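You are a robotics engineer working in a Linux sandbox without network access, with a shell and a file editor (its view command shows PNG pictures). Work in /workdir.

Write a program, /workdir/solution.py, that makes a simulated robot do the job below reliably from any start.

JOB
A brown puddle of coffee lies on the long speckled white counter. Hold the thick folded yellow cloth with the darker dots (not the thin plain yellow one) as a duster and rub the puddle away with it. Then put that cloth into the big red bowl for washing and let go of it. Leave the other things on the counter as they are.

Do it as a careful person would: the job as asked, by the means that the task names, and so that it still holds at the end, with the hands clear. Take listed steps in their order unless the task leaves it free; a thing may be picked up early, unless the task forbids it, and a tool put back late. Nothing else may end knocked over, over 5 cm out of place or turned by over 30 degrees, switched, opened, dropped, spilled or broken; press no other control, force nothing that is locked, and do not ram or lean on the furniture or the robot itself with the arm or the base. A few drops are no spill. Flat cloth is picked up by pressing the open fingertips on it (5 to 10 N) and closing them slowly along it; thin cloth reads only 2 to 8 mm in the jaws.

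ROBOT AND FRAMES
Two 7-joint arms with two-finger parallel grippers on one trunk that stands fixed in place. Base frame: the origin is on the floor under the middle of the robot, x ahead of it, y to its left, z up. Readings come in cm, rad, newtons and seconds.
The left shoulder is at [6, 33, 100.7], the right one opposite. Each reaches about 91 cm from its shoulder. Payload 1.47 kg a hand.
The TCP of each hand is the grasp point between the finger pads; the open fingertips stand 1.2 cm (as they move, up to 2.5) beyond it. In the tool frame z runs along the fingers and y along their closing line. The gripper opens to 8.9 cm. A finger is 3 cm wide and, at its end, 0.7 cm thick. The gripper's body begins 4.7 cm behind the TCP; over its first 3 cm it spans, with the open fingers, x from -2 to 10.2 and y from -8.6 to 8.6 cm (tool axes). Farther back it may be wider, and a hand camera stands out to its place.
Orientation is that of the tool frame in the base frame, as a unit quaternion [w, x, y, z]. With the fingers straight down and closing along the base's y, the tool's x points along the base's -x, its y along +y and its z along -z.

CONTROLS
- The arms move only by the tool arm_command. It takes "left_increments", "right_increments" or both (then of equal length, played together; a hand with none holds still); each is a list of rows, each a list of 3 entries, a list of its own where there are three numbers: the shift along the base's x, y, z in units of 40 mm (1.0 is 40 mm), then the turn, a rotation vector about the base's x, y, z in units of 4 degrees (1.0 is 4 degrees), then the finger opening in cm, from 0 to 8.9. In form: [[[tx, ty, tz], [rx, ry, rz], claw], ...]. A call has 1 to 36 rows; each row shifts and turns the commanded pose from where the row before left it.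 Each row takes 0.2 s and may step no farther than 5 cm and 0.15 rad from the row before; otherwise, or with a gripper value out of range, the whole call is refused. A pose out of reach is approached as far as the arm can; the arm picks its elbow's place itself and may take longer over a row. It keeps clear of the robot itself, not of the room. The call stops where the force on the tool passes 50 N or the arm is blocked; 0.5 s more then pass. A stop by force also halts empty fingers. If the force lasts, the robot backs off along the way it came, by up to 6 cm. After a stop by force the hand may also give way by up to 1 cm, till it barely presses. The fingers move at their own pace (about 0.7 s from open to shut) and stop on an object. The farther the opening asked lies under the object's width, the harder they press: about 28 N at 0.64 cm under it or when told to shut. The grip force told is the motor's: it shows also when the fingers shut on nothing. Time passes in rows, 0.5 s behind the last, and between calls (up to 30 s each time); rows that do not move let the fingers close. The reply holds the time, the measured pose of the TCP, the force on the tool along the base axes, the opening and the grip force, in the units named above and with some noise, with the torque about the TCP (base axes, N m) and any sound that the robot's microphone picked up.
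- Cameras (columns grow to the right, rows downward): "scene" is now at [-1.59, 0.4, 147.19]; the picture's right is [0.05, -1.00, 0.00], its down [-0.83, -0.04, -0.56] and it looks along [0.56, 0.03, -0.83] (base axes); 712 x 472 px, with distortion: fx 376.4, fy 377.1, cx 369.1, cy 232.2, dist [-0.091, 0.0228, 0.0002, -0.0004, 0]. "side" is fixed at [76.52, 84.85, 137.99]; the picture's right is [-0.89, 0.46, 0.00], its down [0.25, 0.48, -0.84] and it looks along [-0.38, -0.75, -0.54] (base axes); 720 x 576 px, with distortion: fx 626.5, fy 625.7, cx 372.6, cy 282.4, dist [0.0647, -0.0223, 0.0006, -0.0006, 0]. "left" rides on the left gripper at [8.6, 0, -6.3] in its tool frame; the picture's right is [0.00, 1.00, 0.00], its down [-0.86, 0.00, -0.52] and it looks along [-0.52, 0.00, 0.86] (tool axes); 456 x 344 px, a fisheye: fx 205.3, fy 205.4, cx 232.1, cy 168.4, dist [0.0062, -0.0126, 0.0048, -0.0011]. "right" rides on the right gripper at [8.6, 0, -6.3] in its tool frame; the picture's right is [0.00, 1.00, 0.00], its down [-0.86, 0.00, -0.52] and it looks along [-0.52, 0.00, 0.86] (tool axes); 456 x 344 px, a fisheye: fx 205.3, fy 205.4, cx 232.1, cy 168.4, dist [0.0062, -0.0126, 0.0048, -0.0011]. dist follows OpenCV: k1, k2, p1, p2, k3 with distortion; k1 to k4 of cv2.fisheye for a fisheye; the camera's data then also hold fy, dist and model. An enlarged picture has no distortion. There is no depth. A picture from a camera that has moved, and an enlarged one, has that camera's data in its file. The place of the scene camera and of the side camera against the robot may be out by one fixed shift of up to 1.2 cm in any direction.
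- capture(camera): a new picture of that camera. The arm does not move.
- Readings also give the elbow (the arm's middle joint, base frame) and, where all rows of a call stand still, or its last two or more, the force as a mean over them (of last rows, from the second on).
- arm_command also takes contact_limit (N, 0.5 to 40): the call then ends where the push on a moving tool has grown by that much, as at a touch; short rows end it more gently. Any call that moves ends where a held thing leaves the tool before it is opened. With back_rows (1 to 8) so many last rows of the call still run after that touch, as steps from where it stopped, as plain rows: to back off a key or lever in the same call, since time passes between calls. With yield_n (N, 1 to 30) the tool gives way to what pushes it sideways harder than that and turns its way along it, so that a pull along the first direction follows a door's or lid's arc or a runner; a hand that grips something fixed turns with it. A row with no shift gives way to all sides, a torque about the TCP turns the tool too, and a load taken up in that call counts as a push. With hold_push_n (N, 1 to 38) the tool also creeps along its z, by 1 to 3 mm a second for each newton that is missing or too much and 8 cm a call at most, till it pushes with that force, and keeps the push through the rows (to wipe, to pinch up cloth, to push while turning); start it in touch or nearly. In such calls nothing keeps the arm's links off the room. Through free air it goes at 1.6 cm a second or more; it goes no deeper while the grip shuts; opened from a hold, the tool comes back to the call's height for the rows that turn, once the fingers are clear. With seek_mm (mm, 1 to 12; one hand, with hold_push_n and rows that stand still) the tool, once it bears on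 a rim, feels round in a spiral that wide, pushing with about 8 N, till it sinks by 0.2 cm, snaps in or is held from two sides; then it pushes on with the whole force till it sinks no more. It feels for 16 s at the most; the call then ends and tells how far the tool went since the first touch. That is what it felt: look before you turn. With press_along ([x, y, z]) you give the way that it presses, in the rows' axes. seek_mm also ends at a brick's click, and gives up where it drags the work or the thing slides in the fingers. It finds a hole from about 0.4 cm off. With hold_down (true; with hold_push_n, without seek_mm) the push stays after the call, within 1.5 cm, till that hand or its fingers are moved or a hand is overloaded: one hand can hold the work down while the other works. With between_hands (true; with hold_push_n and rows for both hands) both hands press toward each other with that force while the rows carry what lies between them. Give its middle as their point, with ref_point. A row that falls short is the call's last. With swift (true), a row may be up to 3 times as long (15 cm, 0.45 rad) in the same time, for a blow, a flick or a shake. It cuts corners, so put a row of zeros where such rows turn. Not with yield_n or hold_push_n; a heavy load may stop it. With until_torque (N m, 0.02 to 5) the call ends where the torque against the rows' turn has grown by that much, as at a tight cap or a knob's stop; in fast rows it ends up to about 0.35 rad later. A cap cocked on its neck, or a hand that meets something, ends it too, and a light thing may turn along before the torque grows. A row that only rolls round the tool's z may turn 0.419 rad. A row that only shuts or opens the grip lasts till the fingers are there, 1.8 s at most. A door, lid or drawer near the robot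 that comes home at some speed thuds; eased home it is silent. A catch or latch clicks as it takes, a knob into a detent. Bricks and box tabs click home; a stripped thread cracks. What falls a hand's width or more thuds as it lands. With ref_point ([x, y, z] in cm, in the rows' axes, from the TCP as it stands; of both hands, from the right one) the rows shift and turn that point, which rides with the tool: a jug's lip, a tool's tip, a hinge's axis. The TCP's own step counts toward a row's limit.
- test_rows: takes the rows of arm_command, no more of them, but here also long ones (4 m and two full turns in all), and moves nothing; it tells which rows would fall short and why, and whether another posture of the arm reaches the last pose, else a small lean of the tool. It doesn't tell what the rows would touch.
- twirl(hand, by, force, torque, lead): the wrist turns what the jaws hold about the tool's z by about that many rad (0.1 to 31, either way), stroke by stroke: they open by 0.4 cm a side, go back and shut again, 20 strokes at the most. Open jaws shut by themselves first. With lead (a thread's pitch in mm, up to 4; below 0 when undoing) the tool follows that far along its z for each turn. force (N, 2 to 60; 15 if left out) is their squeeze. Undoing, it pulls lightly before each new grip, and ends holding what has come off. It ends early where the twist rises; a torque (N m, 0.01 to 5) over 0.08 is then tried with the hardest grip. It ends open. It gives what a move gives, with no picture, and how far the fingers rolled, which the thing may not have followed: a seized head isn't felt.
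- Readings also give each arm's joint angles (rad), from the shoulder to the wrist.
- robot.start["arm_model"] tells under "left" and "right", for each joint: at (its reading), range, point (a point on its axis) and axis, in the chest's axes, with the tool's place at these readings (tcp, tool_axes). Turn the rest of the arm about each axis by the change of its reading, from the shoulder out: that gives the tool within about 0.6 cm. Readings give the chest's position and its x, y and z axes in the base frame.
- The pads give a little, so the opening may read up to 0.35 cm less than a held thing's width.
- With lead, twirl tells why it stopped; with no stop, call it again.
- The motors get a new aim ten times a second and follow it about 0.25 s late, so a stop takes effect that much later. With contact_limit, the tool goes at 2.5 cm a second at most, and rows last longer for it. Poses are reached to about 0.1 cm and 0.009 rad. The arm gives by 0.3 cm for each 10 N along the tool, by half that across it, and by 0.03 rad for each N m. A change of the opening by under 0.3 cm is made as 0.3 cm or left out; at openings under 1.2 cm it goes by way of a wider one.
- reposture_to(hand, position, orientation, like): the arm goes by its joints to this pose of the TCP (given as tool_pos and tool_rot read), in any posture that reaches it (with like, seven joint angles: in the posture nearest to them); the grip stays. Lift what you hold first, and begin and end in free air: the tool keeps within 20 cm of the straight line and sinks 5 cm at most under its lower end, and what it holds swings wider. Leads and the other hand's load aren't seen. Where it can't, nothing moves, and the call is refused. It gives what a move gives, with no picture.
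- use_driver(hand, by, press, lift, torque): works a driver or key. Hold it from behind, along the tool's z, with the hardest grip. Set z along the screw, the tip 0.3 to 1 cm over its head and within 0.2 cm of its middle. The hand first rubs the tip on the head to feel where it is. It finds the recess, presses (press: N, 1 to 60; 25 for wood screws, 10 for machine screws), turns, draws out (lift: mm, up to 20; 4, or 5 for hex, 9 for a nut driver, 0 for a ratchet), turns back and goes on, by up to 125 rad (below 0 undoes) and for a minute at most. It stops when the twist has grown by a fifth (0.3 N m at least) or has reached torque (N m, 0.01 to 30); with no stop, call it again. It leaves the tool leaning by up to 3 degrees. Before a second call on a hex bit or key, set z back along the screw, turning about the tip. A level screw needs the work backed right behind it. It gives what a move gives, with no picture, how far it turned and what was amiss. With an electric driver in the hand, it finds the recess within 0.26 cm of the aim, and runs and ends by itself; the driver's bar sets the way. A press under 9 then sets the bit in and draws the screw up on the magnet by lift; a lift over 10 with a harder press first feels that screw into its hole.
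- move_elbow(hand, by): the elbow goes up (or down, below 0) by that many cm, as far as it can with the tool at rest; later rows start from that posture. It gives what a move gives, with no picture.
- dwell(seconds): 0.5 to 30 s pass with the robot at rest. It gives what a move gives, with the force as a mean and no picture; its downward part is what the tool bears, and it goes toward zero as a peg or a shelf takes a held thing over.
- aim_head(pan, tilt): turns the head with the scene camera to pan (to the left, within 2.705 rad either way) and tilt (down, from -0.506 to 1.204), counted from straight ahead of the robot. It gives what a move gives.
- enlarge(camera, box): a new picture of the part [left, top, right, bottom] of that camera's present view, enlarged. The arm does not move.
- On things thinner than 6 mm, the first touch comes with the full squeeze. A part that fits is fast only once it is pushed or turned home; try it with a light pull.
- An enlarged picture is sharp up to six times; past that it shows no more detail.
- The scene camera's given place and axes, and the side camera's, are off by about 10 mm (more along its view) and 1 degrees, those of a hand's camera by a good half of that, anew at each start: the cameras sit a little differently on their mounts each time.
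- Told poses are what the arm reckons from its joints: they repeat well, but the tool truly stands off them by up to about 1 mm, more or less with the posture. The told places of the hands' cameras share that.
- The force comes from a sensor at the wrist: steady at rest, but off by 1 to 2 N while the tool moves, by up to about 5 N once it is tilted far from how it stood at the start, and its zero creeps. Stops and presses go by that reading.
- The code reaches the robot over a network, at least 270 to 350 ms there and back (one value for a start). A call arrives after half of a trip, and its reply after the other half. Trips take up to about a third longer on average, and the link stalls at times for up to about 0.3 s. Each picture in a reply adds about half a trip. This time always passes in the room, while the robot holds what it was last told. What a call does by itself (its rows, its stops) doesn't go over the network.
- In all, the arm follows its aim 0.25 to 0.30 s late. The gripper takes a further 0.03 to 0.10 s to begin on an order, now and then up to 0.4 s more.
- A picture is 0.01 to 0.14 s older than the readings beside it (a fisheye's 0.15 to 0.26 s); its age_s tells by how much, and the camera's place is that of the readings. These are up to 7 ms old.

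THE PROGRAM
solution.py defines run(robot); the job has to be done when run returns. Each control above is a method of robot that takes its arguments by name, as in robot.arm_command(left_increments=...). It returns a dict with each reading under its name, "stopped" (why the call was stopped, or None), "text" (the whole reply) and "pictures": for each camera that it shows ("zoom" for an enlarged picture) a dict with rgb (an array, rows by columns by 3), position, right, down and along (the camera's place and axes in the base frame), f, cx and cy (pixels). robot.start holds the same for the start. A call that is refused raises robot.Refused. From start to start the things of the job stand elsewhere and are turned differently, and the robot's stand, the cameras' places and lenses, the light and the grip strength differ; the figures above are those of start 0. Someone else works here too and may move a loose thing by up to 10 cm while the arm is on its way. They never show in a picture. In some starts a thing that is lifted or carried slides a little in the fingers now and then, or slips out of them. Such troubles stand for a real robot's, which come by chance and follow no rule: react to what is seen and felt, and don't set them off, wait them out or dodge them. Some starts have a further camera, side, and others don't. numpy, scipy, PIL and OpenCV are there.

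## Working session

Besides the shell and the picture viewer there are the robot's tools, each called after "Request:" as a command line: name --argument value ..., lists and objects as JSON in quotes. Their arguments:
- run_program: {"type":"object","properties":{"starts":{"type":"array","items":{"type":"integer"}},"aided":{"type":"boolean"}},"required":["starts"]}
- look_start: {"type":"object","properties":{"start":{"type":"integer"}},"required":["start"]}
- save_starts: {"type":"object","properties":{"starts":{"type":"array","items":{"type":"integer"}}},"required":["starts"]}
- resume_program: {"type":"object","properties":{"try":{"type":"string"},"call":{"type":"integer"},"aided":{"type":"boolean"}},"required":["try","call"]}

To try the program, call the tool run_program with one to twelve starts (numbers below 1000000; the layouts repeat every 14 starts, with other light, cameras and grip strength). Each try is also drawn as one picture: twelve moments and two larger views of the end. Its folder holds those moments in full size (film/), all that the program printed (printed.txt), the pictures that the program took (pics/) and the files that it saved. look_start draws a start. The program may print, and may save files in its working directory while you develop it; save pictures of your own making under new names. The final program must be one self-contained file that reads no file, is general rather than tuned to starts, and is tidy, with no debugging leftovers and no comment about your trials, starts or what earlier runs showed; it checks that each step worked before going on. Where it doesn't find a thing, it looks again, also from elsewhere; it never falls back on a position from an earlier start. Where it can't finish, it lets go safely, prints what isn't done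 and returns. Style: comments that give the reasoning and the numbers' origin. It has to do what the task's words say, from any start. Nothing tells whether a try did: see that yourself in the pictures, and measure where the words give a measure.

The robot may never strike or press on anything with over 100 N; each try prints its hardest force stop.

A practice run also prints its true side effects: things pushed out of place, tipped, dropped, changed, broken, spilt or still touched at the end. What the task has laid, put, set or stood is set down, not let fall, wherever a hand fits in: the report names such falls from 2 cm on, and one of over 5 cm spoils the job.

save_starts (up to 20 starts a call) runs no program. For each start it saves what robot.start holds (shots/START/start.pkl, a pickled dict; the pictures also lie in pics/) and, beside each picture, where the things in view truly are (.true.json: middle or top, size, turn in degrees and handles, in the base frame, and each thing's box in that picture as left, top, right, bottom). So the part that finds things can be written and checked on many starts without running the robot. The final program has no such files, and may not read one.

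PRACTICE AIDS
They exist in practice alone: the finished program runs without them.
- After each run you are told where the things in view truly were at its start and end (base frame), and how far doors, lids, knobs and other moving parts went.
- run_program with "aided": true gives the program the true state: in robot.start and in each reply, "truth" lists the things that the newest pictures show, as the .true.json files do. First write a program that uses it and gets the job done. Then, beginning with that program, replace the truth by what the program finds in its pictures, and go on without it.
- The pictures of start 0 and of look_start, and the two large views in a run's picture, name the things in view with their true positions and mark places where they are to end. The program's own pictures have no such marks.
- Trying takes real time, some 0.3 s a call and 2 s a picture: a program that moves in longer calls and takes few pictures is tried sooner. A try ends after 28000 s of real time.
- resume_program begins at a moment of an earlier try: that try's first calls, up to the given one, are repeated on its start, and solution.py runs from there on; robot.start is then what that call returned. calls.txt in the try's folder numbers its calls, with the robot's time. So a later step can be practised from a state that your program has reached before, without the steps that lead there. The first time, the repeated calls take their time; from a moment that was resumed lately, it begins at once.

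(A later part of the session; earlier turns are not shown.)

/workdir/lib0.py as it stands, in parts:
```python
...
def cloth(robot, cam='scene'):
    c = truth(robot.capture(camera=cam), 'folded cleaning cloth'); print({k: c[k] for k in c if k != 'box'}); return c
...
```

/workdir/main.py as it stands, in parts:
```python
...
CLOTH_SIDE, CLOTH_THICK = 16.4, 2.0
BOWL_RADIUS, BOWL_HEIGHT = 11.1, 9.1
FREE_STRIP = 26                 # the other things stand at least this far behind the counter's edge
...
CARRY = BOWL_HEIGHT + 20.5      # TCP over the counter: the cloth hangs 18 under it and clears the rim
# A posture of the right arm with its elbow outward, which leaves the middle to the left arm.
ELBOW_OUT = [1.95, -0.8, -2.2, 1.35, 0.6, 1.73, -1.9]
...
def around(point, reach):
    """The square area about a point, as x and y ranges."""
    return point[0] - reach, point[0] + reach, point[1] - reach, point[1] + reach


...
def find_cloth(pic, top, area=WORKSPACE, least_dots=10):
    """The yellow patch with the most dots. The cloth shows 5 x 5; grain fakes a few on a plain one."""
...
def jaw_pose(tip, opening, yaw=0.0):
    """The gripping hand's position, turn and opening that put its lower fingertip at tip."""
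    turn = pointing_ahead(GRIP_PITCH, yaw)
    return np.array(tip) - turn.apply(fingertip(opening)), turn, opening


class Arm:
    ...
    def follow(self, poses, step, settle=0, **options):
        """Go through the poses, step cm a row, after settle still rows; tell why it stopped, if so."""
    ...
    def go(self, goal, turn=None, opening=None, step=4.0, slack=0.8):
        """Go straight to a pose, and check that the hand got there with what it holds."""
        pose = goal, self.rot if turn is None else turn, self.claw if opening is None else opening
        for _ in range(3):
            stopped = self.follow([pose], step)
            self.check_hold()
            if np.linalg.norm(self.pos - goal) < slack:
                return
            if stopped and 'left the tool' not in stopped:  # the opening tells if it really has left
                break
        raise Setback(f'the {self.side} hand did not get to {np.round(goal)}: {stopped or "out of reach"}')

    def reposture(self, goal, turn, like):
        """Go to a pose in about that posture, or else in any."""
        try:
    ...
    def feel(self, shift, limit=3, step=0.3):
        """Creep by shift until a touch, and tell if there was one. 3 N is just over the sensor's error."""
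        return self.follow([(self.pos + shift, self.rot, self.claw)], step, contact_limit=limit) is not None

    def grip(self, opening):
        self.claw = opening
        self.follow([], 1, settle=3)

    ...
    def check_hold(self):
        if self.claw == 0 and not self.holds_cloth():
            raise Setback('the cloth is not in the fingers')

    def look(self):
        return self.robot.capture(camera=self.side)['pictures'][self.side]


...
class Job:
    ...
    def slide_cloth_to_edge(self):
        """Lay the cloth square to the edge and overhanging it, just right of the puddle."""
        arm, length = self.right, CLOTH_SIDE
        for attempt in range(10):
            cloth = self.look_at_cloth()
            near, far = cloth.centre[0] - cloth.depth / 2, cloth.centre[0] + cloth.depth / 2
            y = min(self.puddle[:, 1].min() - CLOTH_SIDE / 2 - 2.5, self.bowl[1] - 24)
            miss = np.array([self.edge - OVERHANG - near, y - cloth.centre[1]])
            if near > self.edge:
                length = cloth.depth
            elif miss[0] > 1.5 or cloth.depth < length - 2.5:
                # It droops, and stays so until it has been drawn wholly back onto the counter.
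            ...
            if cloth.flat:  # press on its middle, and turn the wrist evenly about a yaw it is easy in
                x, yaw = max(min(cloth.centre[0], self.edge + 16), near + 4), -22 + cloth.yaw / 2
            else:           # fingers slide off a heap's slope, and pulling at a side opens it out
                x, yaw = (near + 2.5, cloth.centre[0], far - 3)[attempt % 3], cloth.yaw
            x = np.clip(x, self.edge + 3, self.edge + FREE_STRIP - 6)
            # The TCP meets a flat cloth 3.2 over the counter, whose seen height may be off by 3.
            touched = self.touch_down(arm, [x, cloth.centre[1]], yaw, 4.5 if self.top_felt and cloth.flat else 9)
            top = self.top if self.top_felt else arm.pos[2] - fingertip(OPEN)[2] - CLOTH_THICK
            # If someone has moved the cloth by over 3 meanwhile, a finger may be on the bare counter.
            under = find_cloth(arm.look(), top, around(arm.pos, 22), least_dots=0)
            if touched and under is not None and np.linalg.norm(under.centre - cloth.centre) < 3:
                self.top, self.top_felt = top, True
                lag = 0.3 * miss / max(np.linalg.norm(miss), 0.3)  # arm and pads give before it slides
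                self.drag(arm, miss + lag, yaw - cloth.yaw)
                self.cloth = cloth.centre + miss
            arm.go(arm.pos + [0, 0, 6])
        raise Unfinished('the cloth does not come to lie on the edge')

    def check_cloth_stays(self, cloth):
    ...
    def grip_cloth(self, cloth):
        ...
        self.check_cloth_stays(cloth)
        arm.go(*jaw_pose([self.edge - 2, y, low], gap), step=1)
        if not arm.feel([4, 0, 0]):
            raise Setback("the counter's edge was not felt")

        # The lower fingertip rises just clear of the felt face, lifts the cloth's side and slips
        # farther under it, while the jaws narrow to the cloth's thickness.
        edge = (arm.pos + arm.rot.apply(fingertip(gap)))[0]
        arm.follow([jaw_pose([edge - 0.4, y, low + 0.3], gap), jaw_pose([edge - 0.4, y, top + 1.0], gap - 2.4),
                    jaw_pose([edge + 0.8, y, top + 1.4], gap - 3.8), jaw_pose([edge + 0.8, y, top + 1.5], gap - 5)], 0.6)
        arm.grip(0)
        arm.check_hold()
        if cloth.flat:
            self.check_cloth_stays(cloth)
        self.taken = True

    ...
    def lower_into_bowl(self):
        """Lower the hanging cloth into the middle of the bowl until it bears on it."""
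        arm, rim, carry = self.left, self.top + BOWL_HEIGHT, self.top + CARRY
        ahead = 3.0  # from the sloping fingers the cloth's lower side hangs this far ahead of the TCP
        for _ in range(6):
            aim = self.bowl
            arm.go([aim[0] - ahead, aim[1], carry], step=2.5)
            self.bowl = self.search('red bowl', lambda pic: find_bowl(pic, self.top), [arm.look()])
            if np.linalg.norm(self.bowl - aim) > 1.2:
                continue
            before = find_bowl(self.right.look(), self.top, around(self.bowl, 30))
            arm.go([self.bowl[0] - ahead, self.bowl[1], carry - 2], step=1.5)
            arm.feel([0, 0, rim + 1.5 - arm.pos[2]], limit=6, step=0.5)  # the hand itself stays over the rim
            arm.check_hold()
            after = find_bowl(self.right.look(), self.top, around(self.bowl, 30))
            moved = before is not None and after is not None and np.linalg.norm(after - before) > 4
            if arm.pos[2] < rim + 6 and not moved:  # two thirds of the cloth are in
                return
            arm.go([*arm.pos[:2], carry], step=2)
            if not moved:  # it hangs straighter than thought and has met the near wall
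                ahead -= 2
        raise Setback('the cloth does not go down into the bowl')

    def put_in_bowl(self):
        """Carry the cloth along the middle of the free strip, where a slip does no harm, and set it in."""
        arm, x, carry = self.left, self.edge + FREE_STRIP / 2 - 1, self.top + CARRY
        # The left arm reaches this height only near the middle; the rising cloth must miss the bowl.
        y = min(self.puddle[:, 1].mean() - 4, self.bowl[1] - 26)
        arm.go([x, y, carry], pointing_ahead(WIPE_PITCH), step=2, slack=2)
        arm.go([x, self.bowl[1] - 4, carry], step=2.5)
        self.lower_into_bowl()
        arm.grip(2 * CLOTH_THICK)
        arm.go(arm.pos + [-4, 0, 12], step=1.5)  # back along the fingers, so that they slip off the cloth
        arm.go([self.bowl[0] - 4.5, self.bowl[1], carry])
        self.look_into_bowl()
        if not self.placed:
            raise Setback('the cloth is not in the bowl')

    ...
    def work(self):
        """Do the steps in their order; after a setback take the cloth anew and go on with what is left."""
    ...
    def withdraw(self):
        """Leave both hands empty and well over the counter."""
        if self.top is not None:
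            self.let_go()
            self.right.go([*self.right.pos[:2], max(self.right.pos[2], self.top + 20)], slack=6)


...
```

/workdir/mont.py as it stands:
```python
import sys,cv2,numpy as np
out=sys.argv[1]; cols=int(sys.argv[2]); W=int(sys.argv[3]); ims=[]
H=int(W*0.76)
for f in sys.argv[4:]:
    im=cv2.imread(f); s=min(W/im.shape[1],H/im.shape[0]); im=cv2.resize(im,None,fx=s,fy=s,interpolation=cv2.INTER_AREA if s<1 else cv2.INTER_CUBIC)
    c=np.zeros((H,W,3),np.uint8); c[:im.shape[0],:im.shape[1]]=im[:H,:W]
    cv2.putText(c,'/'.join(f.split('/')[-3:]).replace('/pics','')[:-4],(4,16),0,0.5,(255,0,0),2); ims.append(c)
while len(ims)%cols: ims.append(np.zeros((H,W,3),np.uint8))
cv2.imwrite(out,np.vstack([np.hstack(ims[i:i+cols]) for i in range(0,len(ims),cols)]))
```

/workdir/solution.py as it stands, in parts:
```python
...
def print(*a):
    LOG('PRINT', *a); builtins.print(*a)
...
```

View /workdir/v/a.png

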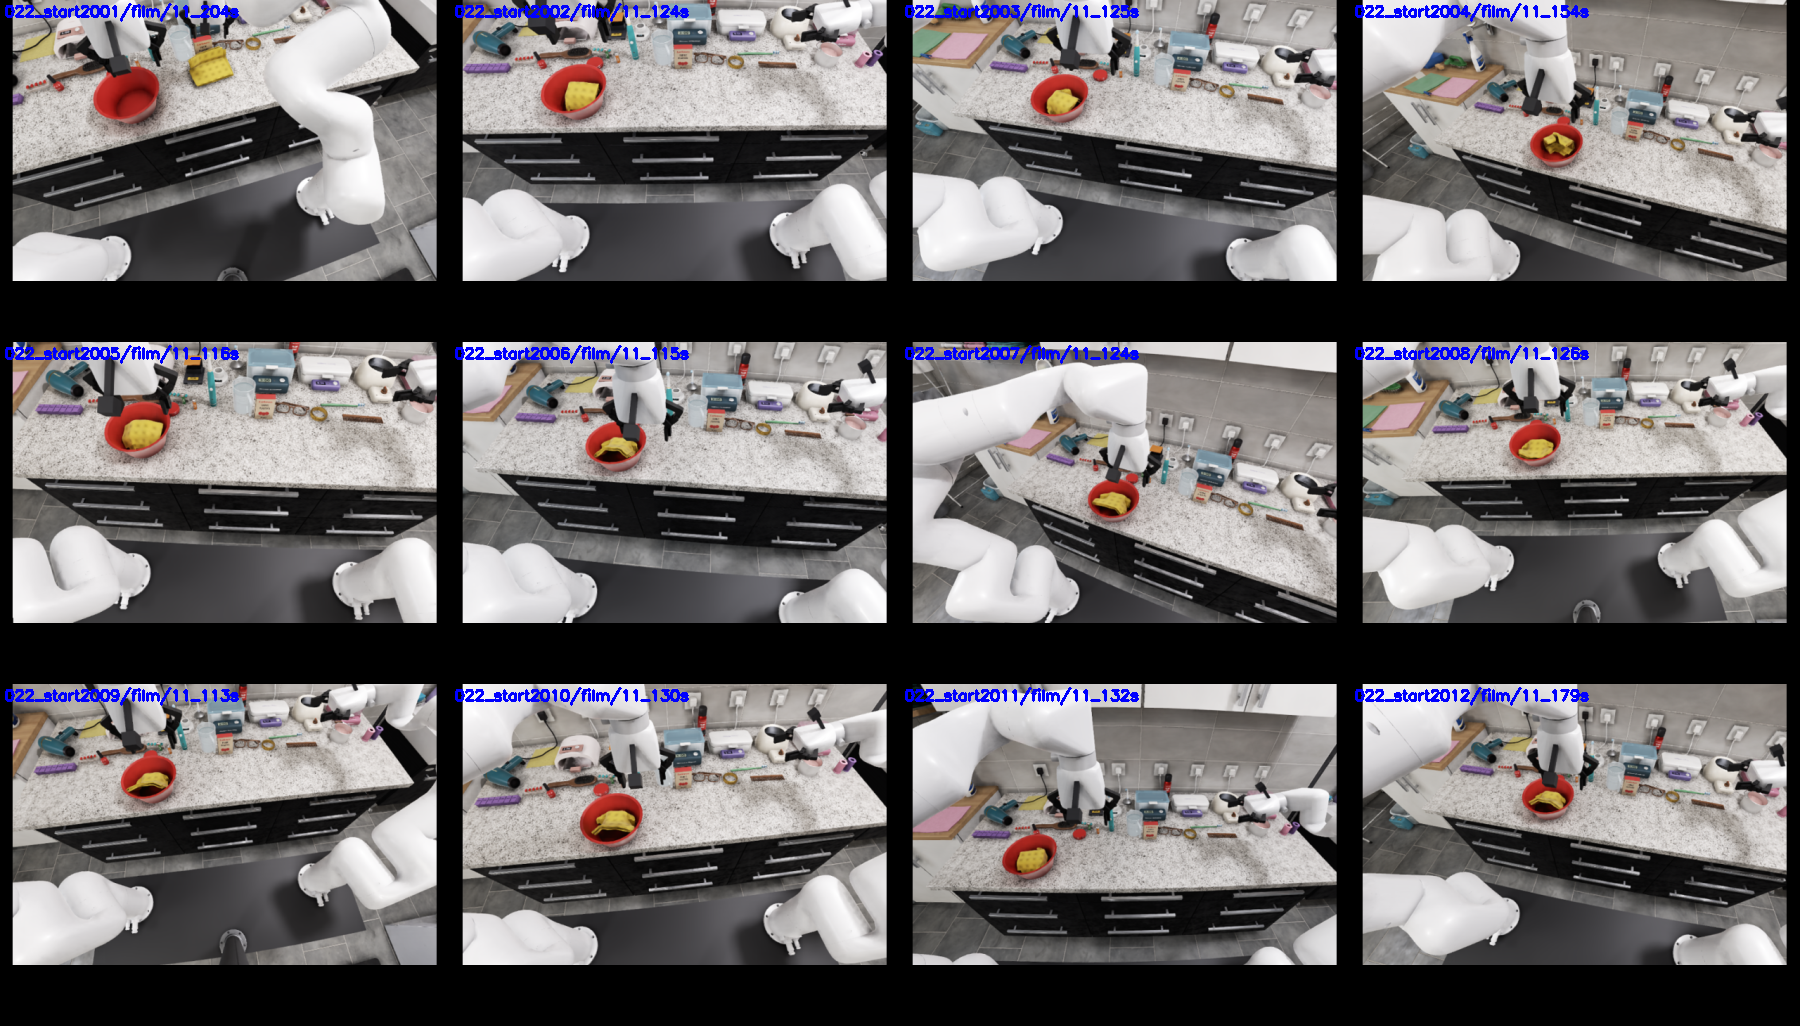

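```bash
cd /workdir && ls runs/022_start2004/pics/*.png | tail -14; python3 mont.py v/a.png 4 450 $(ls runs/022_start2004/pics/*.png | tail -12)
```

```text
runs/022_start2004/pics/052_right.png
runs/022_start2004/pics/055_right.png
runs/022_start2004/pics/058_right.png
runs/022_start2004/pics/063_left.png
runs/022_start2004/pics/065_left.png
runs/022_start2004/pics/066_right.png
runs/022_start2004/pics/071_right.png
runs/022_start2004/pics/074_left.png
runs/022_start2004/pics/075_right.png
runs/022_start2004/pics/079_right.png
runs/022_start2004/pics/083_left.png
runs/022_start2004/pics/084_right.png
runs/022_start2004/pics/088_right.png
runs/022_start2004/pics/092_left.png
```

View /workdir/v/a.png

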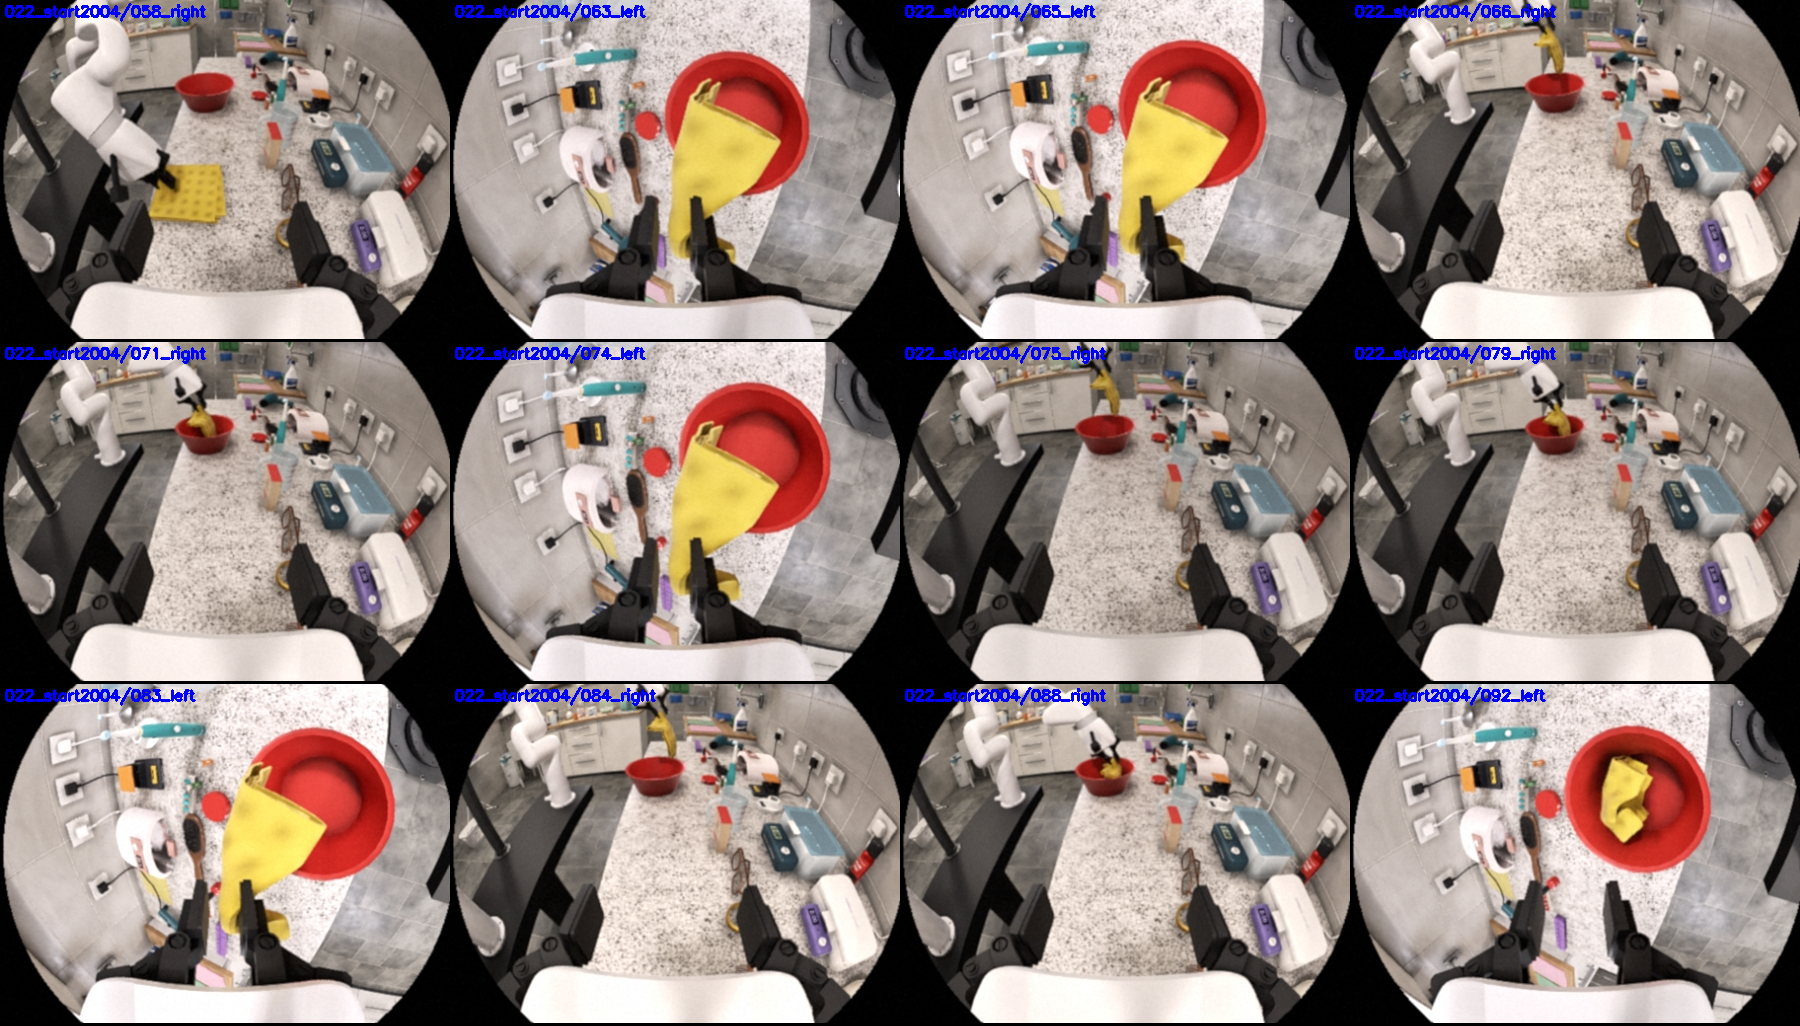

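```bash
cd /workdir && for f in runs/*/log.txt; do awk -v f=$f '/^lower_into_bowl/{on=1} /^look_into_bowl|^fetch_back|^let_go/{on=0} on && /arm l/ {gsub(/\[/," "); gsub(/\]/," "); if ($6<100 && $8<3) print f, $4, $5, $6, "F", $10,$11,$12, $17}' $f; done | awk '{printf "%s %s %s %s %s | ", substr($1,6,13), $2, $3, $4, $9; if (NR%4==0) print ""}'; echo; tail -22 runs/022_start2004/calls.txt; cat runs/022_start2004/calls.txt | sed -n 38,56p
```

```text
013_start1001 48.76 25.35 90.58  | 013_start1002 42.2 20.81 90.55  | 013_start1004 51.66 27.92 91.37 stopped | 013_start1012 53.2 29.4 90.76  | 
018_start1006 49.76 26.4 90.72  | 019_start1003 48.19 40.87 92.95 stopped | 019_start1005 49. 36.44 90.57  | 019_start1008 48.6 35.78 90.65  | 
019_start1009 48.38 39.27 90.65  | 019_start1010 48.24 29.84 90.64  | 019_start1011 46.65 36.24 90.98 stopped | 022_start2002 48.45 35.41 90.75  | 
022_start2003 47.76 40.52 90.5  | 022_start2004 48.8 30.05 96.67 stopped | 022_start2004 51.14 29.95 97.02 stopped | 022_start2004 53.43 29.75 92.21 stopped | 
022_start2005 46.89 36.44 91.06 stopped | 022_start2006 53.13 29.39 90.55  | 022_start2007 42.61 29.41 90.58  | 022_start2008 49.81 22.15 90.7  | 
022_start2009 49.42 25.81 90.5  | 022_start2010 42.24 21.17 90.57  | 022_start2011 49.53 40.63 90.8  | 022_start2012 51.22 27.82 90.64  | 

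52 115.1 s arm_command
53 115.5 s capture
54 118.0 s arm_command
55 119.1 s arm_command
56 119.5 s capture
57 120.0 s capture
58 121.5 s arm_command
59 127.2 s arm_command
60 127.6 s capture
61 130.1 s arm_command
62 131.3 s arm_command
63 131.7 s capture
64 132.3 s capture
65 133.8 s arm_command
66 141.6 s arm_command
67 142.0 s capture
68 143.8 s arm_command
69 146.6 s arm_command
70 147.9 s arm_command
71 148.2 s capture
72 152.3 s arm_command
73 153.4 s arm_command
38 82.0 s arm_command
39 82.3 s capture
40 89.0 s arm_command
41 89.4 s capture
42 96.1 s arm_command
43 96.5 s capture
44 100.4 s arm_command
45 103.5 s arm_command
46 105.0 s arm_command
47 105.4 s capture
48 106.8 s arm_command
49 107.1 s capture
50 107.8 s capture
51 109.3 s arm_command
52 115.1 s arm_command
53 115.5 s capture
54 118.0 s arm_command
55 119.1 s arm_command
56 119.5 s capture
```

```bash
cd /workdir && cat exp.py drop.py tv.py; sed -n 28,44p runs/022_start2001/calls.txt
```

```text
def run(robot):
    np.set_printoptions(precision=1, suppress=True, linewidth=200)
    j = Job(robot); j.top, j.edge, j.top_felt = 80.05, 41.3, True
    j.cloth = np.array([54.8, -12]); arm = j.right
    def look():
        c = find_cloth(j.look_down(j.cloth[1]), j.top, around(j.cloth, 30), 0); j.cloth = c.centre
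        print('cloth', c.centre, 'yaw %.0f d %.1f w %.1f' % c[1:4]); return c
    c = look()
    for mode in MODES:
        u = np.array([np.cos(np.radians(c.yaw)), np.sin(np.radians(c.yaw))])
        off = {'near': -(c.depth / 2 - 2.5), 'far': c.depth / 2 - 3, 'rake': c.depth / 2 + 1.5}[mode]
        j.touch_down(arm, c.centre + u * off, c.yaw, 10); print(mode, 'touch', arm.pos)
        j.drag(arm, [-8, -3], c.yaw); print('  end', arm.pos)
        arm.go(arm.pos + [0, 0, 8]); c = look()

# ---- emulated slip: opens the jaws once at a chosen part of the carry
DROP = dict(done=False)
def TAMPER(robot, name, kw):
    if name != 'arm_command' or DROP['done'] or 'left_increments' not in kw or STAGE[-1] != DROP_STAGE: return None
    rng = np.random.default_rng(int(robot.start['pictures']['scene']['rgb'].sum()))
    rows = kw['left_increments']; f = rng.uniform(*DROP_RANGE); k = int(f * len(rows)); DROP['done'] = True
    rows = rows[:k] + [[r[0], r[1], 3.6] for r in rows[k:k + 3]]
    rows += [[[0, 0, 0], [0, 0, 0], 3.6]] * 3 + [[[0, 0, 0], [0, 0, 0], 0]] * 3
    rep = dict(robot.arm_command(left_increments=rows)); rep['stopped'] = 'the held thing left the tool'
    builtins.print('DROP f=%.2f' % f, rep['left_tool_pos']); LOG('DROP', f)
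    return rep
from lib0 import *
import pickle, json
def load(path):
    p = json.load(open(path[:-4]+'.json'))
    p = {k: (np.array(v) if isinstance(v, list) else v) for k, v in p.items()}
    p['rgb'] = cv2.imread(path)[:, :, ::-1].copy(); return p
def start(i): return pickle.load(open(f'/workdir/shots/{i}/start.pkl', 'rb'))
def grid(p, z, x0, x1, y0, y1, res, step=10):
    im = topview(p, z, x0, x1, y0, y1, res)[:, :, ::-1].copy()
    for x in range(int(np.ceil(x0/step))*step, int(x1), step):
        r = int((x1-x)/res); cv2.line(im, (0, r), (im.shape[1], r), (255, 128, 0), 1); cv2.putText(im, str(x), (0, r-2), 0, 0.4, (0, 0, 255), 1)
    for y in range(int(np.ceil(y0/step))*step, int(y1), step):
        c = int((y1-y)/res); cv2.line(im, (c, 0), (c, im.shape[0]), (255, 128, 0), 1); cv2.putText(im, str(y), (c+2, 10), 0, 0.4, (0, 0, 255), 1)
    return im
28 60.9 s arm_command
29 61.2 s capture
30 68.3 s arm_command
31 68.6 s capture
32 75.6 s arm_command
33 75.9 s capture
34 83.0 s arm_command
35 83.3 s capture
36 87.1 s arm_command
37 90.2 s arm_command
38 92.4 s arm_command
39 94.4 s arm_command
40 94.7 s capture
41 98.7 s arm_command
42 103.4 s arm_command
43 103.7 s capture
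44 105.4 s arm_command
```

```bash
cd /workdir && cat > exp2.py <<'EOF'

def run(robot):
    np.set_printoptions(precision=1, suppress=True, linewidth=200)
    j = Job(robot); j.top, j.edge, j.top_felt = 80.03, 41.3, True
    arm = j.left; arm.claw = 0; rim = j.top + BOWL_HEIGHT
    def st(tag):
        r = robot.capture(camera='right'); t = r['truth']; t = t['things'] if isinstance(t, dict) else t
        print(tag, arm.pos, 'F', r['left_contact_force'], [(a['name'][:4], a['centre'], a['tilt']) for a in t if a['name'] in ('folded cleaning cloth', 'drip bowl')])
    st('begin')
    if MODE == 'A':
        for k in range(3):
            arm.go(arm.pos + [-2.5, 0, 0], step=0.6); st('back')
            t = arm.feel([0, 0, rim + 1.5 - arm.pos[2]], limit=6, step=0.5); st('down')
            if not t: break
    if MODE == 'B':
        for k in range(3):
            t = arm.feel([0, 0, rim + 1.5 - arm.pos[2]], limit=6, step=0.5); st('down')
            if not t: break
    arm.grip(4); st('open')
    arm.go(arm.pos + [-4, 0, 12], step=1.5); st('away'); arm.go([48, 30, 109.5]); arm.look()
EOF
(cat main.py exp2.py; echo "MODE='B'") > solution.py
```

```text
(no output)
```

Request:
resume_program --try "022_start2004" --call 52 --aided true

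```text
start 2004: the program crashed; ended at 116 s after 1 calls; force stops 0; side effects: folded cloth is still touched; picture: runs/023_start2004/film.png
truly, at the start (base frame, cm): folded cleaning cloth middle [54.8, -23.3, 81.0], turned 117.0 degrees; drip bowl middle [51.0, 29.1, 84.5], turned -5.0 degrees; fabric plasters box middle [70.1, -1.9, 85.0], turned -89.0 degrees
truly, at the end (base frame, cm): folded cleaning cloth middle [49.8, 30.2, 87.8], turned 89.0 degrees; drip bowl middle [51.0, 29.1, 84.5], turned -5.0 degrees; powder compact lid middle [72.0, 34.5, 81.5], turned to -0.0 degrees (shut 0.0, open 115.0); rechargeable battery middle [73.5, 25.0, 82.4], turned -90.0 degrees; worn toothbrush head middle [75.8, 18.0, 99.2], turned -90.0 degrees; comb middle [71.0, -41.5, 80.2], turned -92.0 degrees; rechargeable battery middle [76.5, 30.0, 82.4], turned -90.0 degrees; electric toothbrush middle [76.0, 18.0, 87.8], turned -90.0 degrees; bangle middle [72.0, -23.8, 80.8], turned -180.0 degrees; toothbrush middle [77.8, -34.5, 80.8], turned -88.0 degrees; nail tip holder middle [79.0, 32.5, 81.3], turned -99.0 degrees; measuring jug middle [72.4, 5.3, 85.8], turned 20.0 degrees; folded glasses middle [74.0, -13.0, 82.1], turned -100.0 degrees; nail polish cap middle [72.0, 57.0, 85.9], turned -85.0 degrees; hairbrush middle [78.6, 49.0, 82.0], turned -88.0 degrees; wax warmer dial middle [83.4, -52.0, 84.5], turned to -0.0 degrees (shut 0.0, open 180.0)
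truly, parts that move: ultraviolet steriliser start button slides from 0 (shut) to 3 (open) mm: -0 at the start, -0 to -0 on the way, -0 at the end; ultrasonic cleaner start button slides from 0 (shut) to 3 (open) mm: -0 at the start, -0 to -0 on the way, -0 at the end; wax warmer dial turns from 0 (shut) to 180 (open) degrees: -0 at the start, -0 to -0 on the way, -0 at the end; counter top middle drawer slides from 0 (shut) to 550 (open) mm: 0 at the start, 0 to 0 on the way, 0 at the end; ultraviolet steriliser lid turns from 0 (shut) to 105 (open) degrees: -0 at the start, -0 to -0 on the way, -0 at the end; ultrasonic cleaner lid turns from 0 (shut) to 105 (open) degrees: -0 at the start, -0 to -0 on the way, -0 at the end; counter top right drawer slides from 0 (shut) to 550 (open) mm: 0 at the start, 0 to 0 on the way, 0 at the end; wax pot handle turns from -90 (shut) to 90 (open) degrees: -90 at the start, -90 to -90 on the way, -90 at the end
Traceback (most recent call last):
  File "solution.py", line 636, in run
    st('begin')
    ~~^^^^^^^^^
  File "solution.py", line 635, in st
    print(tag, arm.pos, 'F', r['left_contact_force'], [(a['name'][:4], a['centre'], a['tilt']) for a in t if a['name'] in ('folded cleaning cloth', 'drip bowl')])
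                             ~^^^^^^^^^^^^^^^^^^^^^^
KeyError: 'left_contact_force'
```

```bash
cd /workdir && sed -i "s/r = robot.capture(camera='right'); t = r\['truth'\]/f = robot.dwell(seconds=0.5); r = robot.capture(camera='right'); t = r['truth']/; s/r\['left_contact_force'\]/f['left_contact_force']/" exp2.py && (cat main.py exp2.py; echo "MODE='B'") > solution.py
```

```text
(no output)
```

Request:
resume_program --try "022_start2004" --call 52 --aided true

```text
start 2004: the program ran to its end; ended at 140 s after 19 calls; force stops 0; side effects: none; picture: runs/024_start2004/film.png
truly, at the start (base frame, cm): folded cleaning cloth middle [54.8, -23.3, 81.0], turned 117.0 degrees; drip bowl middle [51.0, 29.1, 84.5], turned -5.0 degrees; fabric plasters box middle [70.1, -1.9, 85.0], turned -89.0 degrees
truly, at the end (base frame, cm): folded cleaning cloth middle [51.7, 28.2, 83.4], turned 84.0 degrees; drip bowl middle [51.4, 29.1, 84.5], turned -5.0 degrees; comb middle [71.0, -41.5, 80.2], turned -92.0 degrees; bangle middle [72.0, -23.8, 80.8], turned -180.0 degrees; worn toothbrush head middle [75.8, 18.0, 99.2], turned -90.0 degrees; toothbrush middle [77.8, -34.5, 80.8], turned -88.0 degrees; electric toothbrush button middle [74.3, 18.0, 89.0], slid to -0.0 (shut 0.0, open 0.3); folded glasses middle [74.0, -13.0, 82.1], turned -100.0 degrees; powder compact lid middle [72.0, 34.5, 81.5], turned to -0.0 degrees (shut 0.0, open 115.0); rechargeable battery middle [73.5, 25.0, 82.4], turned -90.0 degrees; wax warmer dial middle [83.4, -52.0, 84.5], turned to -0.0 degrees (shut 0.0, open 180.0); electric toothbrush middle [76.0, 18.0, 87.8], turned -90.0 degrees; powder compact middle [72.0, 34.5, 80.5], turned -100.0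 degrees; ultraviolet steriliser start button middle [87.9, -32.5, 83.3], slid to -0.0 (shut 0.0, open 0.3); rechargeable battery middle [76.5, 30.0, 82.4], turned -90.0 degrees; wax pot middle [74.5, -63.5, 83.1], turned -90.0 degrees
truly, parts that move: powder compact lid turns from 0 (shut) to 115 (open) degrees: -0 at the start, -0 to -0 on the way, -0 at the end; electric toothbrush button slides from 0 (shut) to 3 (open) mm: -0 at the start, -0 to -0 on the way, -0 at the end; wax warmer dial turns from 0 (shut) to 180 (open) degrees: -0 at the start, -0 to -0 on the way, -0 at the end; ultraviolet steriliser start button slides from 0 (shut) to 3 (open) mm: -0 at the start, -0 to -0 on the way, -0 at the end
begin [48.8 30.  96.7] F [0.1, 0.7, -0.7] [('fold', [49.8, 30.2, 87.8], 66), ('drip', [51.0, 29.1, 84.5], 0)]
down [48.8 30.  96.5] F [0.0, 0.2, 0.5] [('fold', [49.9, 30.2, 87.8], 66), ('drip', [51.0, 29.2, 84.5], 0)]
down [48.9 30.  96.5] F [-0.1, 0.0, -0.4] [('fold', [50.0, 30.1, 87.7], 63), ('drip', [51.0, 29.2, 84.5], 0)]
down [48.8 30.1 90.8] F [0.3, 0.0, 2.7] [('fold', [51.6, 28.2, 84.8], 2), ('drip', [51.4, 29.1, 84.5], 0)]
open [48.8 30.1 90.7] F [0.4, 0.1, -0.1] [('fold', [51.8, 28.2, 84.9], 1), ('drip', [51.4, 29.1, 84.5], 0)]
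away [ 44.8  30.1 102.7] F [0.2, 0.2, -0.2] [('fold', [51.7, 28.2, 83.4], 3), ('drip', [51.4, 29.1, 84.5], 0)]
```

```bash
cd /workdir && python3 - <<'EOF'
s=open('exp2.py').read()
s=s.replace("    if MODE == 'B':", "    if MODE == 'C':\n        t = arm.feel([0, 0, rim + 1.5 - arm.pos[2]], limit=15, step=0.5); st('down')\n    if MODE == 'B':")
open('exp2.py','w').write(s)
EOF
(cat main.py exp2.py; echo "MODE='C'") > solution.py
```

```text
(no output)
```

Request:
resume_program --try "022_start2004" --call 51 --aided true

```text
start 2004: the program ran to its end; ended at 131 s after 13 calls; force stops 0; side effects: none; picture: runs/025_start2004/film.png
truly, at the start (base frame, cm): folded cleaning cloth middle [54.8, -23.3, 81.0], turned 117.0 degrees; drip bowl middle [51.0, 29.1, 84.5], turned -5.0 degrees; fabric plasters box middle [70.1, -1.9, 85.0], turned -89.0 degrees
truly, at the end (base frame, cm): folded cleaning cloth middle [51.8, 28.4, 83.3], turned 81.0 degrees; drip bowl middle [51.3, 29.1, 84.5], turned -5.0 degrees; comb middle [71.0, -41.5, 80.2], turned -92.0 degrees; bangle middle [72.0, -23.8, 80.8], turned -180.0 degrees; worn toothbrush head middle [75.8, 18.0, 99.2], turned -90.0 degrees; toothbrush middle [77.8, -34.5, 80.8], turned -88.0 degrees; electric toothbrush button middle [74.3, 18.0, 89.0], slid to -0.0 (shut 0.0, open 0.3); folded glasses middle [74.0, -13.0, 82.1], turned -100.0 degrees; powder compact lid middle [72.0, 34.5, 81.5], turned to -0.0 degrees (shut 0.0, open 115.0); rechargeable battery middle [73.5, 25.0, 82.4], turned -90.0 degrees; wax warmer dial middle [83.4, -52.0, 84.5], turned to -0.0 degrees (shut 0.0, open 180.0); electric toothbrush middle [76.0, 18.0, 87.8], turned -90.0 degrees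; powder compact middle [72.0, 34.5, 80.5], turned -100.0 degrees; ultraviolet steriliser start button middle [87.9, -32.5, 83.3], slid to -0.0 (shut 0.0, open 0.3); rechargeable battery middle [76.5, 30.0, 82.4], turned -90.0 degrees; wax pot middle [74.5, -63.5, 83.1], turned -90.0 degrees
truly, parts that move: ultraviolet steriliser start button slides from 0 (shut) to 3 (open) mm: -0 at the start, -0 to -0 on the way, -0 at the end; ultrasonic cleaner start button slides from 0 (shut) to 3 (open) mm: -0 at the start, -0 to -0 on the way, -0 at the end; wax warmer dial turns from 0 (shut) to 180 (open) degrees: -0 at the start, -0 to -0 on the way, -0 at the end; counter top middle drawer slides from 0 (shut) to 550 (open) mm: 0 at the start, 0 to 0 on the way, 0 at the end; ultraviolet steriliser lid turns from 0 (shut) to 105 (open) degrees: -0 at the start, -0 to -0 on the way, -0 at the end; ultrasonic cleaner lid turns from 0 (shut) to 105 (open) degrees: -0 at the start, -0 to -0 on the way, -0 at the end; counter top right drawer slides from 0 (shut) to 550 (open) mm: 0 at the start, 0 to 0 on the way, 0 at the end; wax pot handle turns from -90 (shut) to 90 (open) degrees: -90 at the start, -90 to -90 on the way, -90 at the end
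begin [ 48.9  30.1 107.6] F [0.2, 0.8, -0.7] [('fold', [49.6, 30.6, 98.7], 72), ('drip', [51.0, 29.1, 84.5], 0)]
down [48.8 30.1 90.7] F [0.7, 0.7, 1.5] [('fold', [51.6, 28.2, 84.8], 2), ('drip', [51.3, 29.1, 84.5], 0)]
open [48.8 30.1 90.6] F [0.0, 0.8, -0.4] [('fold', [51.8, 28.3, 85.0], 3), ('drip', [51.3, 29.1, 84.5], 0)]
away [ 44.8  30.1 102.6] F [0.2, 0.3, -0.2] [('fold', [51.8, 28.4, 83.3], 3), ('drip', [51.3, 29.1, 84.5], 0)]
```

```bash
cd /workdir && cp main.py main_v2.py && python3 - <<'EOF'
s=open('main.py').read()
def rep(a,b):
    global s
    assert s.count(a)==1, a
    s=s.replace(a,b)
rep("""            stopped = self.follow([pose], step)
            self.check_hold()
            if np.linalg.norm(self.pos - goal) < slack:
                return
            if stopped and 'left the tool' not in stopped:  # the opening tells if it really has left
                break
""","""            stopped = self.follow([pose], step)
            slipping = stopped and 'left the tool' in stopped
            if slipping:  # with the fingers at rest, the opening tells if the cloth really has left
                self.grip(self.claw)
            self.check_hold()
            if np.linalg.norm(self.pos - goal) < slack:
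                return
            if stopped and not slipping:
                break
""")
rep("""        arm, length = self.right, CLOTH_SIDE
""","""        arm, length, doubted = self.right, CLOTH_SIDE, np.full(2, np.inf)
""")
rep("""            # If someone has moved the cloth by over 3 meanwhile, a finger may be on the bare counter.
            under = find_cloth(arm.look(), top, around(arm.pos, 22), least_dots=0)
            if touched and under is not None and np.linalg.norm(under.centre - cloth.centre) < 3:
""","""            # If someone has moved the cloth by over 3 meanwhile, a finger may be on the bare counter.
            # But from so near a raised part looks shifted too: then the cloth is found in place again.
            under = find_cloth(arm.look(), top, around(arm.pos, 22), least_dots=0)
            seen_in_place = under is not None and np.linalg.norm(under.centre - cloth.centre) < 3
            if touched and (seen_in_place or np.linalg.norm(cloth.centre - doubted) < 1.5):
""")
rep("""                self.cloth = cloth.centre + miss
            arm.go(arm.pos + [0, 0, 6])
""","""                self.cloth = cloth.centre + miss
            doubted = cloth.centre
            arm.go(arm.pos + [0, 0, 6])
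""")
rep("""        arm.follow([jaw_pose([edge - 0.4, y, low + 0.3], gap), jaw_pose([edge - 0.4, y, top + 1.0], gap - 2.4),
                    jaw_pose([edge + 0.8, y, top + 1.4], gap - 3.8), jaw_pose([edge + 0.8, y, top + 1.5], gap - 5)], 0.6)
""","""        arm.follow([jaw_pose([edge - 0.4, y, low + 0.3], gap),
                    jaw_pose([edge - 0.4, y, top + 1.0], gap - 2.4),
                    jaw_pose([edge + 0.8, y, top + 1.4], gap - 3.8),
                    jaw_pose([edge + 0.8, y, top + 1.5], gap - 5)], 0.6)
""")
rep("""        ahead = 3.0  # from the sloping fingers the cloth's lower side hangs this far ahead of the TCP
        for _ in range(6):
            aim = self.bowl
            arm.go([aim[0] - ahead, aim[1], carry], step=2.5)
""","""        for _ in range(6):
            aim = self.bowl
            arm.go([aim[0] - HANGS_AHEAD, aim[1], carry], step=2.5)
""")
rep("""            arm.go([self.bowl[0] - ahead, self.bowl[1], carry - 2], step=1.5)
            arm.feel([0, 0, rim + 1.5 - arm.pos[2]], limit=6, step=0.5)  # the hand itself stays over the rim
            arm.check_hold()
""","""            arm.go([self.bowl[0] - HANGS_AHEAD, self.bowl[1], carry - 2], step=1.5)
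            # If its sides have curled, the cloth stands on the bowl's bottom till some 7 N buckle it.
            # The last way is gentler, and the hand itself stays over the rim.
            for height, limit in ((5, 15), (1.5, 6)):
                arm.feel([0, 0, rim + height - arm.pos[2]], limit, step=0.5)
                arm.check_hold()
""")
rep("""            if not moved:  # it hangs straighter than thought and has met the near wall
                ahead -= 2
""","")
rep("""arm, x, carry = self.left, self.edge + FREE_STRIP / 2 - 1, self.top + CARRY""","""arm, x, carry = self.left, self.edge + FREE_STRIP / 2 - HANGS_AHEAD, self.top + CARRY""")
rep("""# A posture of the right arm""","""HANGS_AHEAD = 3.0               # from the sloping fingers its lower side hangs this far ahead of the TCP
# A posture of the right arm""")
open('main.py','w').write(s)
EOF
cat > exp3.py <<'EOF'

def _run(robot):
    job = Job(robot); job.top, job.edge, job.top_felt, job.rubbed, job.clean = 80.07, 41.1, True, True, True
    job.cloth = np.array([46., -22.9]); job.bowl = np.array([53.8, 17.6])
    job.puddle = np.float32([[x, y] for x in np.arange(50.5, 59.5, .2) for y in np.arange(-11.9, -3.9, .2)])
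    job.left.home = np.array([38.4, 7.5, 112.6])
    job.work(); job.withdraw(); print(job.placed)
EOF
cat main.py hook.py exp3.py > solution.py
```

```text
(no output)
```

Request:
resume_program --try "022_start2001" --call 41

```text
start 2001: the program ran to its end; ended at 197 s after 54 calls; force stops 0; side effects: none; picture: runs/026_start2001/film.png
truly, at the start (base frame, cm): folded cleaning cloth middle [48.7, -32.5, 81.0], turned -6.0 degrees; drip bowl middle [54.0, 18.0, 84.5], turned -180.0 degrees; worn toothbrush head middle [75.8, 8.0, 99.2], turned -90.0 degrees; electric toothbrush button middle [74.3, 8.0, 89.0], slid to -0.0 (shut 0.0, open 0.3)
truly, at the end (base frame, cm): folded cleaning cloth middle [52.9, 18.1, 85.6], turned -179.0 degrees; drip bowl middle [54.0, 18.0, 84.5], turned 180.0 degrees; comb middle [71.0, -51.5, 80.2], turned -92.0 degrees; bangle middle [72.0, -33.8, 80.8], turned -180.0 degrees; toothbrush middle [77.8, -44.5, 80.8], turned -88.0 degrees; folded glasses middle [74.0, -23.0, 82.1], turned -100.0 degrees; wax warmer dial middle [83.4, -62.0, 84.5], turned to -0.0 degrees (shut 0.0, open 180.0); ultraviolet steriliser start button middle [87.9, -42.5, 83.3], slid to -0.0 (shut 0.0, open 0.3); worn toothbrush head middle [75.8, 8.0, 99.2], turned -90.0 degrees; fabric plasters box middle [70.1, -11.9, 85.0], turned -89.0 degrees; wax pot middle [74.5, -73.5, 83.1], turned -90.0 degrees; wax pot handle middle [79.7, -73.5, 85.6], turned to -90.0 degrees (shut -90.0, open 90.0); ultrasonic cleaner start button middle [85.3, -19.5, 85.5], slid to -0.0 (shut 0.0, open 0.3); electric toothbrush button middle [74.3, 8.0, 89.0], slid to -0.0 (shut 0.0, open 0.3); ultraviolet steriliser lid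 middle [95.7, -39.0, 86.3], turned to -0.0 degrees (shut 0.0, open 105.0); ultraviolet steriliser middle [94.0, -39.0, 82.3], turned -90.0 degrees
truly, parts that move: electric toothbrush button slides from 0 (shut) to 3 (open) mm: -0 at the start, -0 to -0 on the way, -0 at the end; ultrasonic cleaner start button slides from 0 (shut) to 3 (open) mm: -0 at the start, -0 to -0 on the way, -0 at the end; wax warmer dial turns from 0 (shut) to 180 (open) degrees: -0 at the start, -0 to -0 on the way, -0 at the end; counter top middle drawer slides from 0 (shut) to 550 (open) mm: 0 at the start, 0 to 0 on the way, 0 at the end; wax pot handle turns from -90 (shut) to 90 (open) degrees: -90 at the start, -90 to -90 on the way, -90 at the end; ultraviolet steriliser lid turns from 0 (shut) to 105 (open) degrees: -0 at the start, -0 to -0 on the way, -0 at the end; powder compact lid turns from 0 (shut) to 115 (open) degrees: -0 at the start, -0 to -0 on the way, -0 at the end; ultrasonic cleaner lid turns from 0 (shut) to 105 (open) degrees: -0 at the start, -0 to -0 on the way, -0 at the end
True
```

```bash
cd /workdir && cut -c1-150 runs/026_start2001/log.txt | grep -E "look_at_cloth c|drag|PRINT|lower|stopped" | head -30; python3 - <<'EOF'
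import glob,subprocess
fs=[sorted(glob.glob(d+'/pics/*_left.png'))[-1] for d in sorted(glob.glob('runs/022_start*'))[1:]+['runs/026_start2001']]
subprocess.run(['python3','mont.py','v/a.png','4','450']+fs)
EOF
```

```text
  -> look_at_cloth c [ 64.15 -13.7 ] yaw 9 d 17.3 w 18.1 n 22
      arm r t=111 [ 59.57 -13.67  83.32] w 8.88 F [-0.1  0.3  0.6] elb [ 19. -15. 120.] [ 1.13  0.74 -0.96  1.75  0.7   1.04 -2.93] stopped in row 6 (
  -> look_at_cloth c [ 63.83 -13.44] yaw 11 d 17.1 w 18.0 n 21
      arm r t=121 [ 59.27 -13.42  83.35] w 8.88 F [-0.2  0.1  0.7] elb [ 19. -15. 121.] [ 1.12  0.71 -0.93  1.76  0.66  1.02 -2.92] stopped in row 6 (
drag top 80.07
  -> look_at_cloth c [ 47.95 -22.01] yaw 6 d 15.7 w 16.5 n 23
      arm r t=135 [ 48.06 -21.95  83.18] w 8.88 F [0.2 0.2 0.8] elb [ 16. -38. 128.] [ 2.21 -0.27 -1.95  2.34 -0.38  0.74 -2.28] stopped in row 6 (rig
drag top 80.07
  -> look_at_cloth c [ 46.05 -22.49] yaw 1 d 15.7 w 16.4 n 25
      arm l t=159 [ 41.21 -22.48  81.35] w 7.01 F [-1.   0.4  0.7] elb [ 17.  12. 118.] stopped in row 9 (left hand): the force on the tool changed by
lower_into_bowl top 80.07
PRINT True
```

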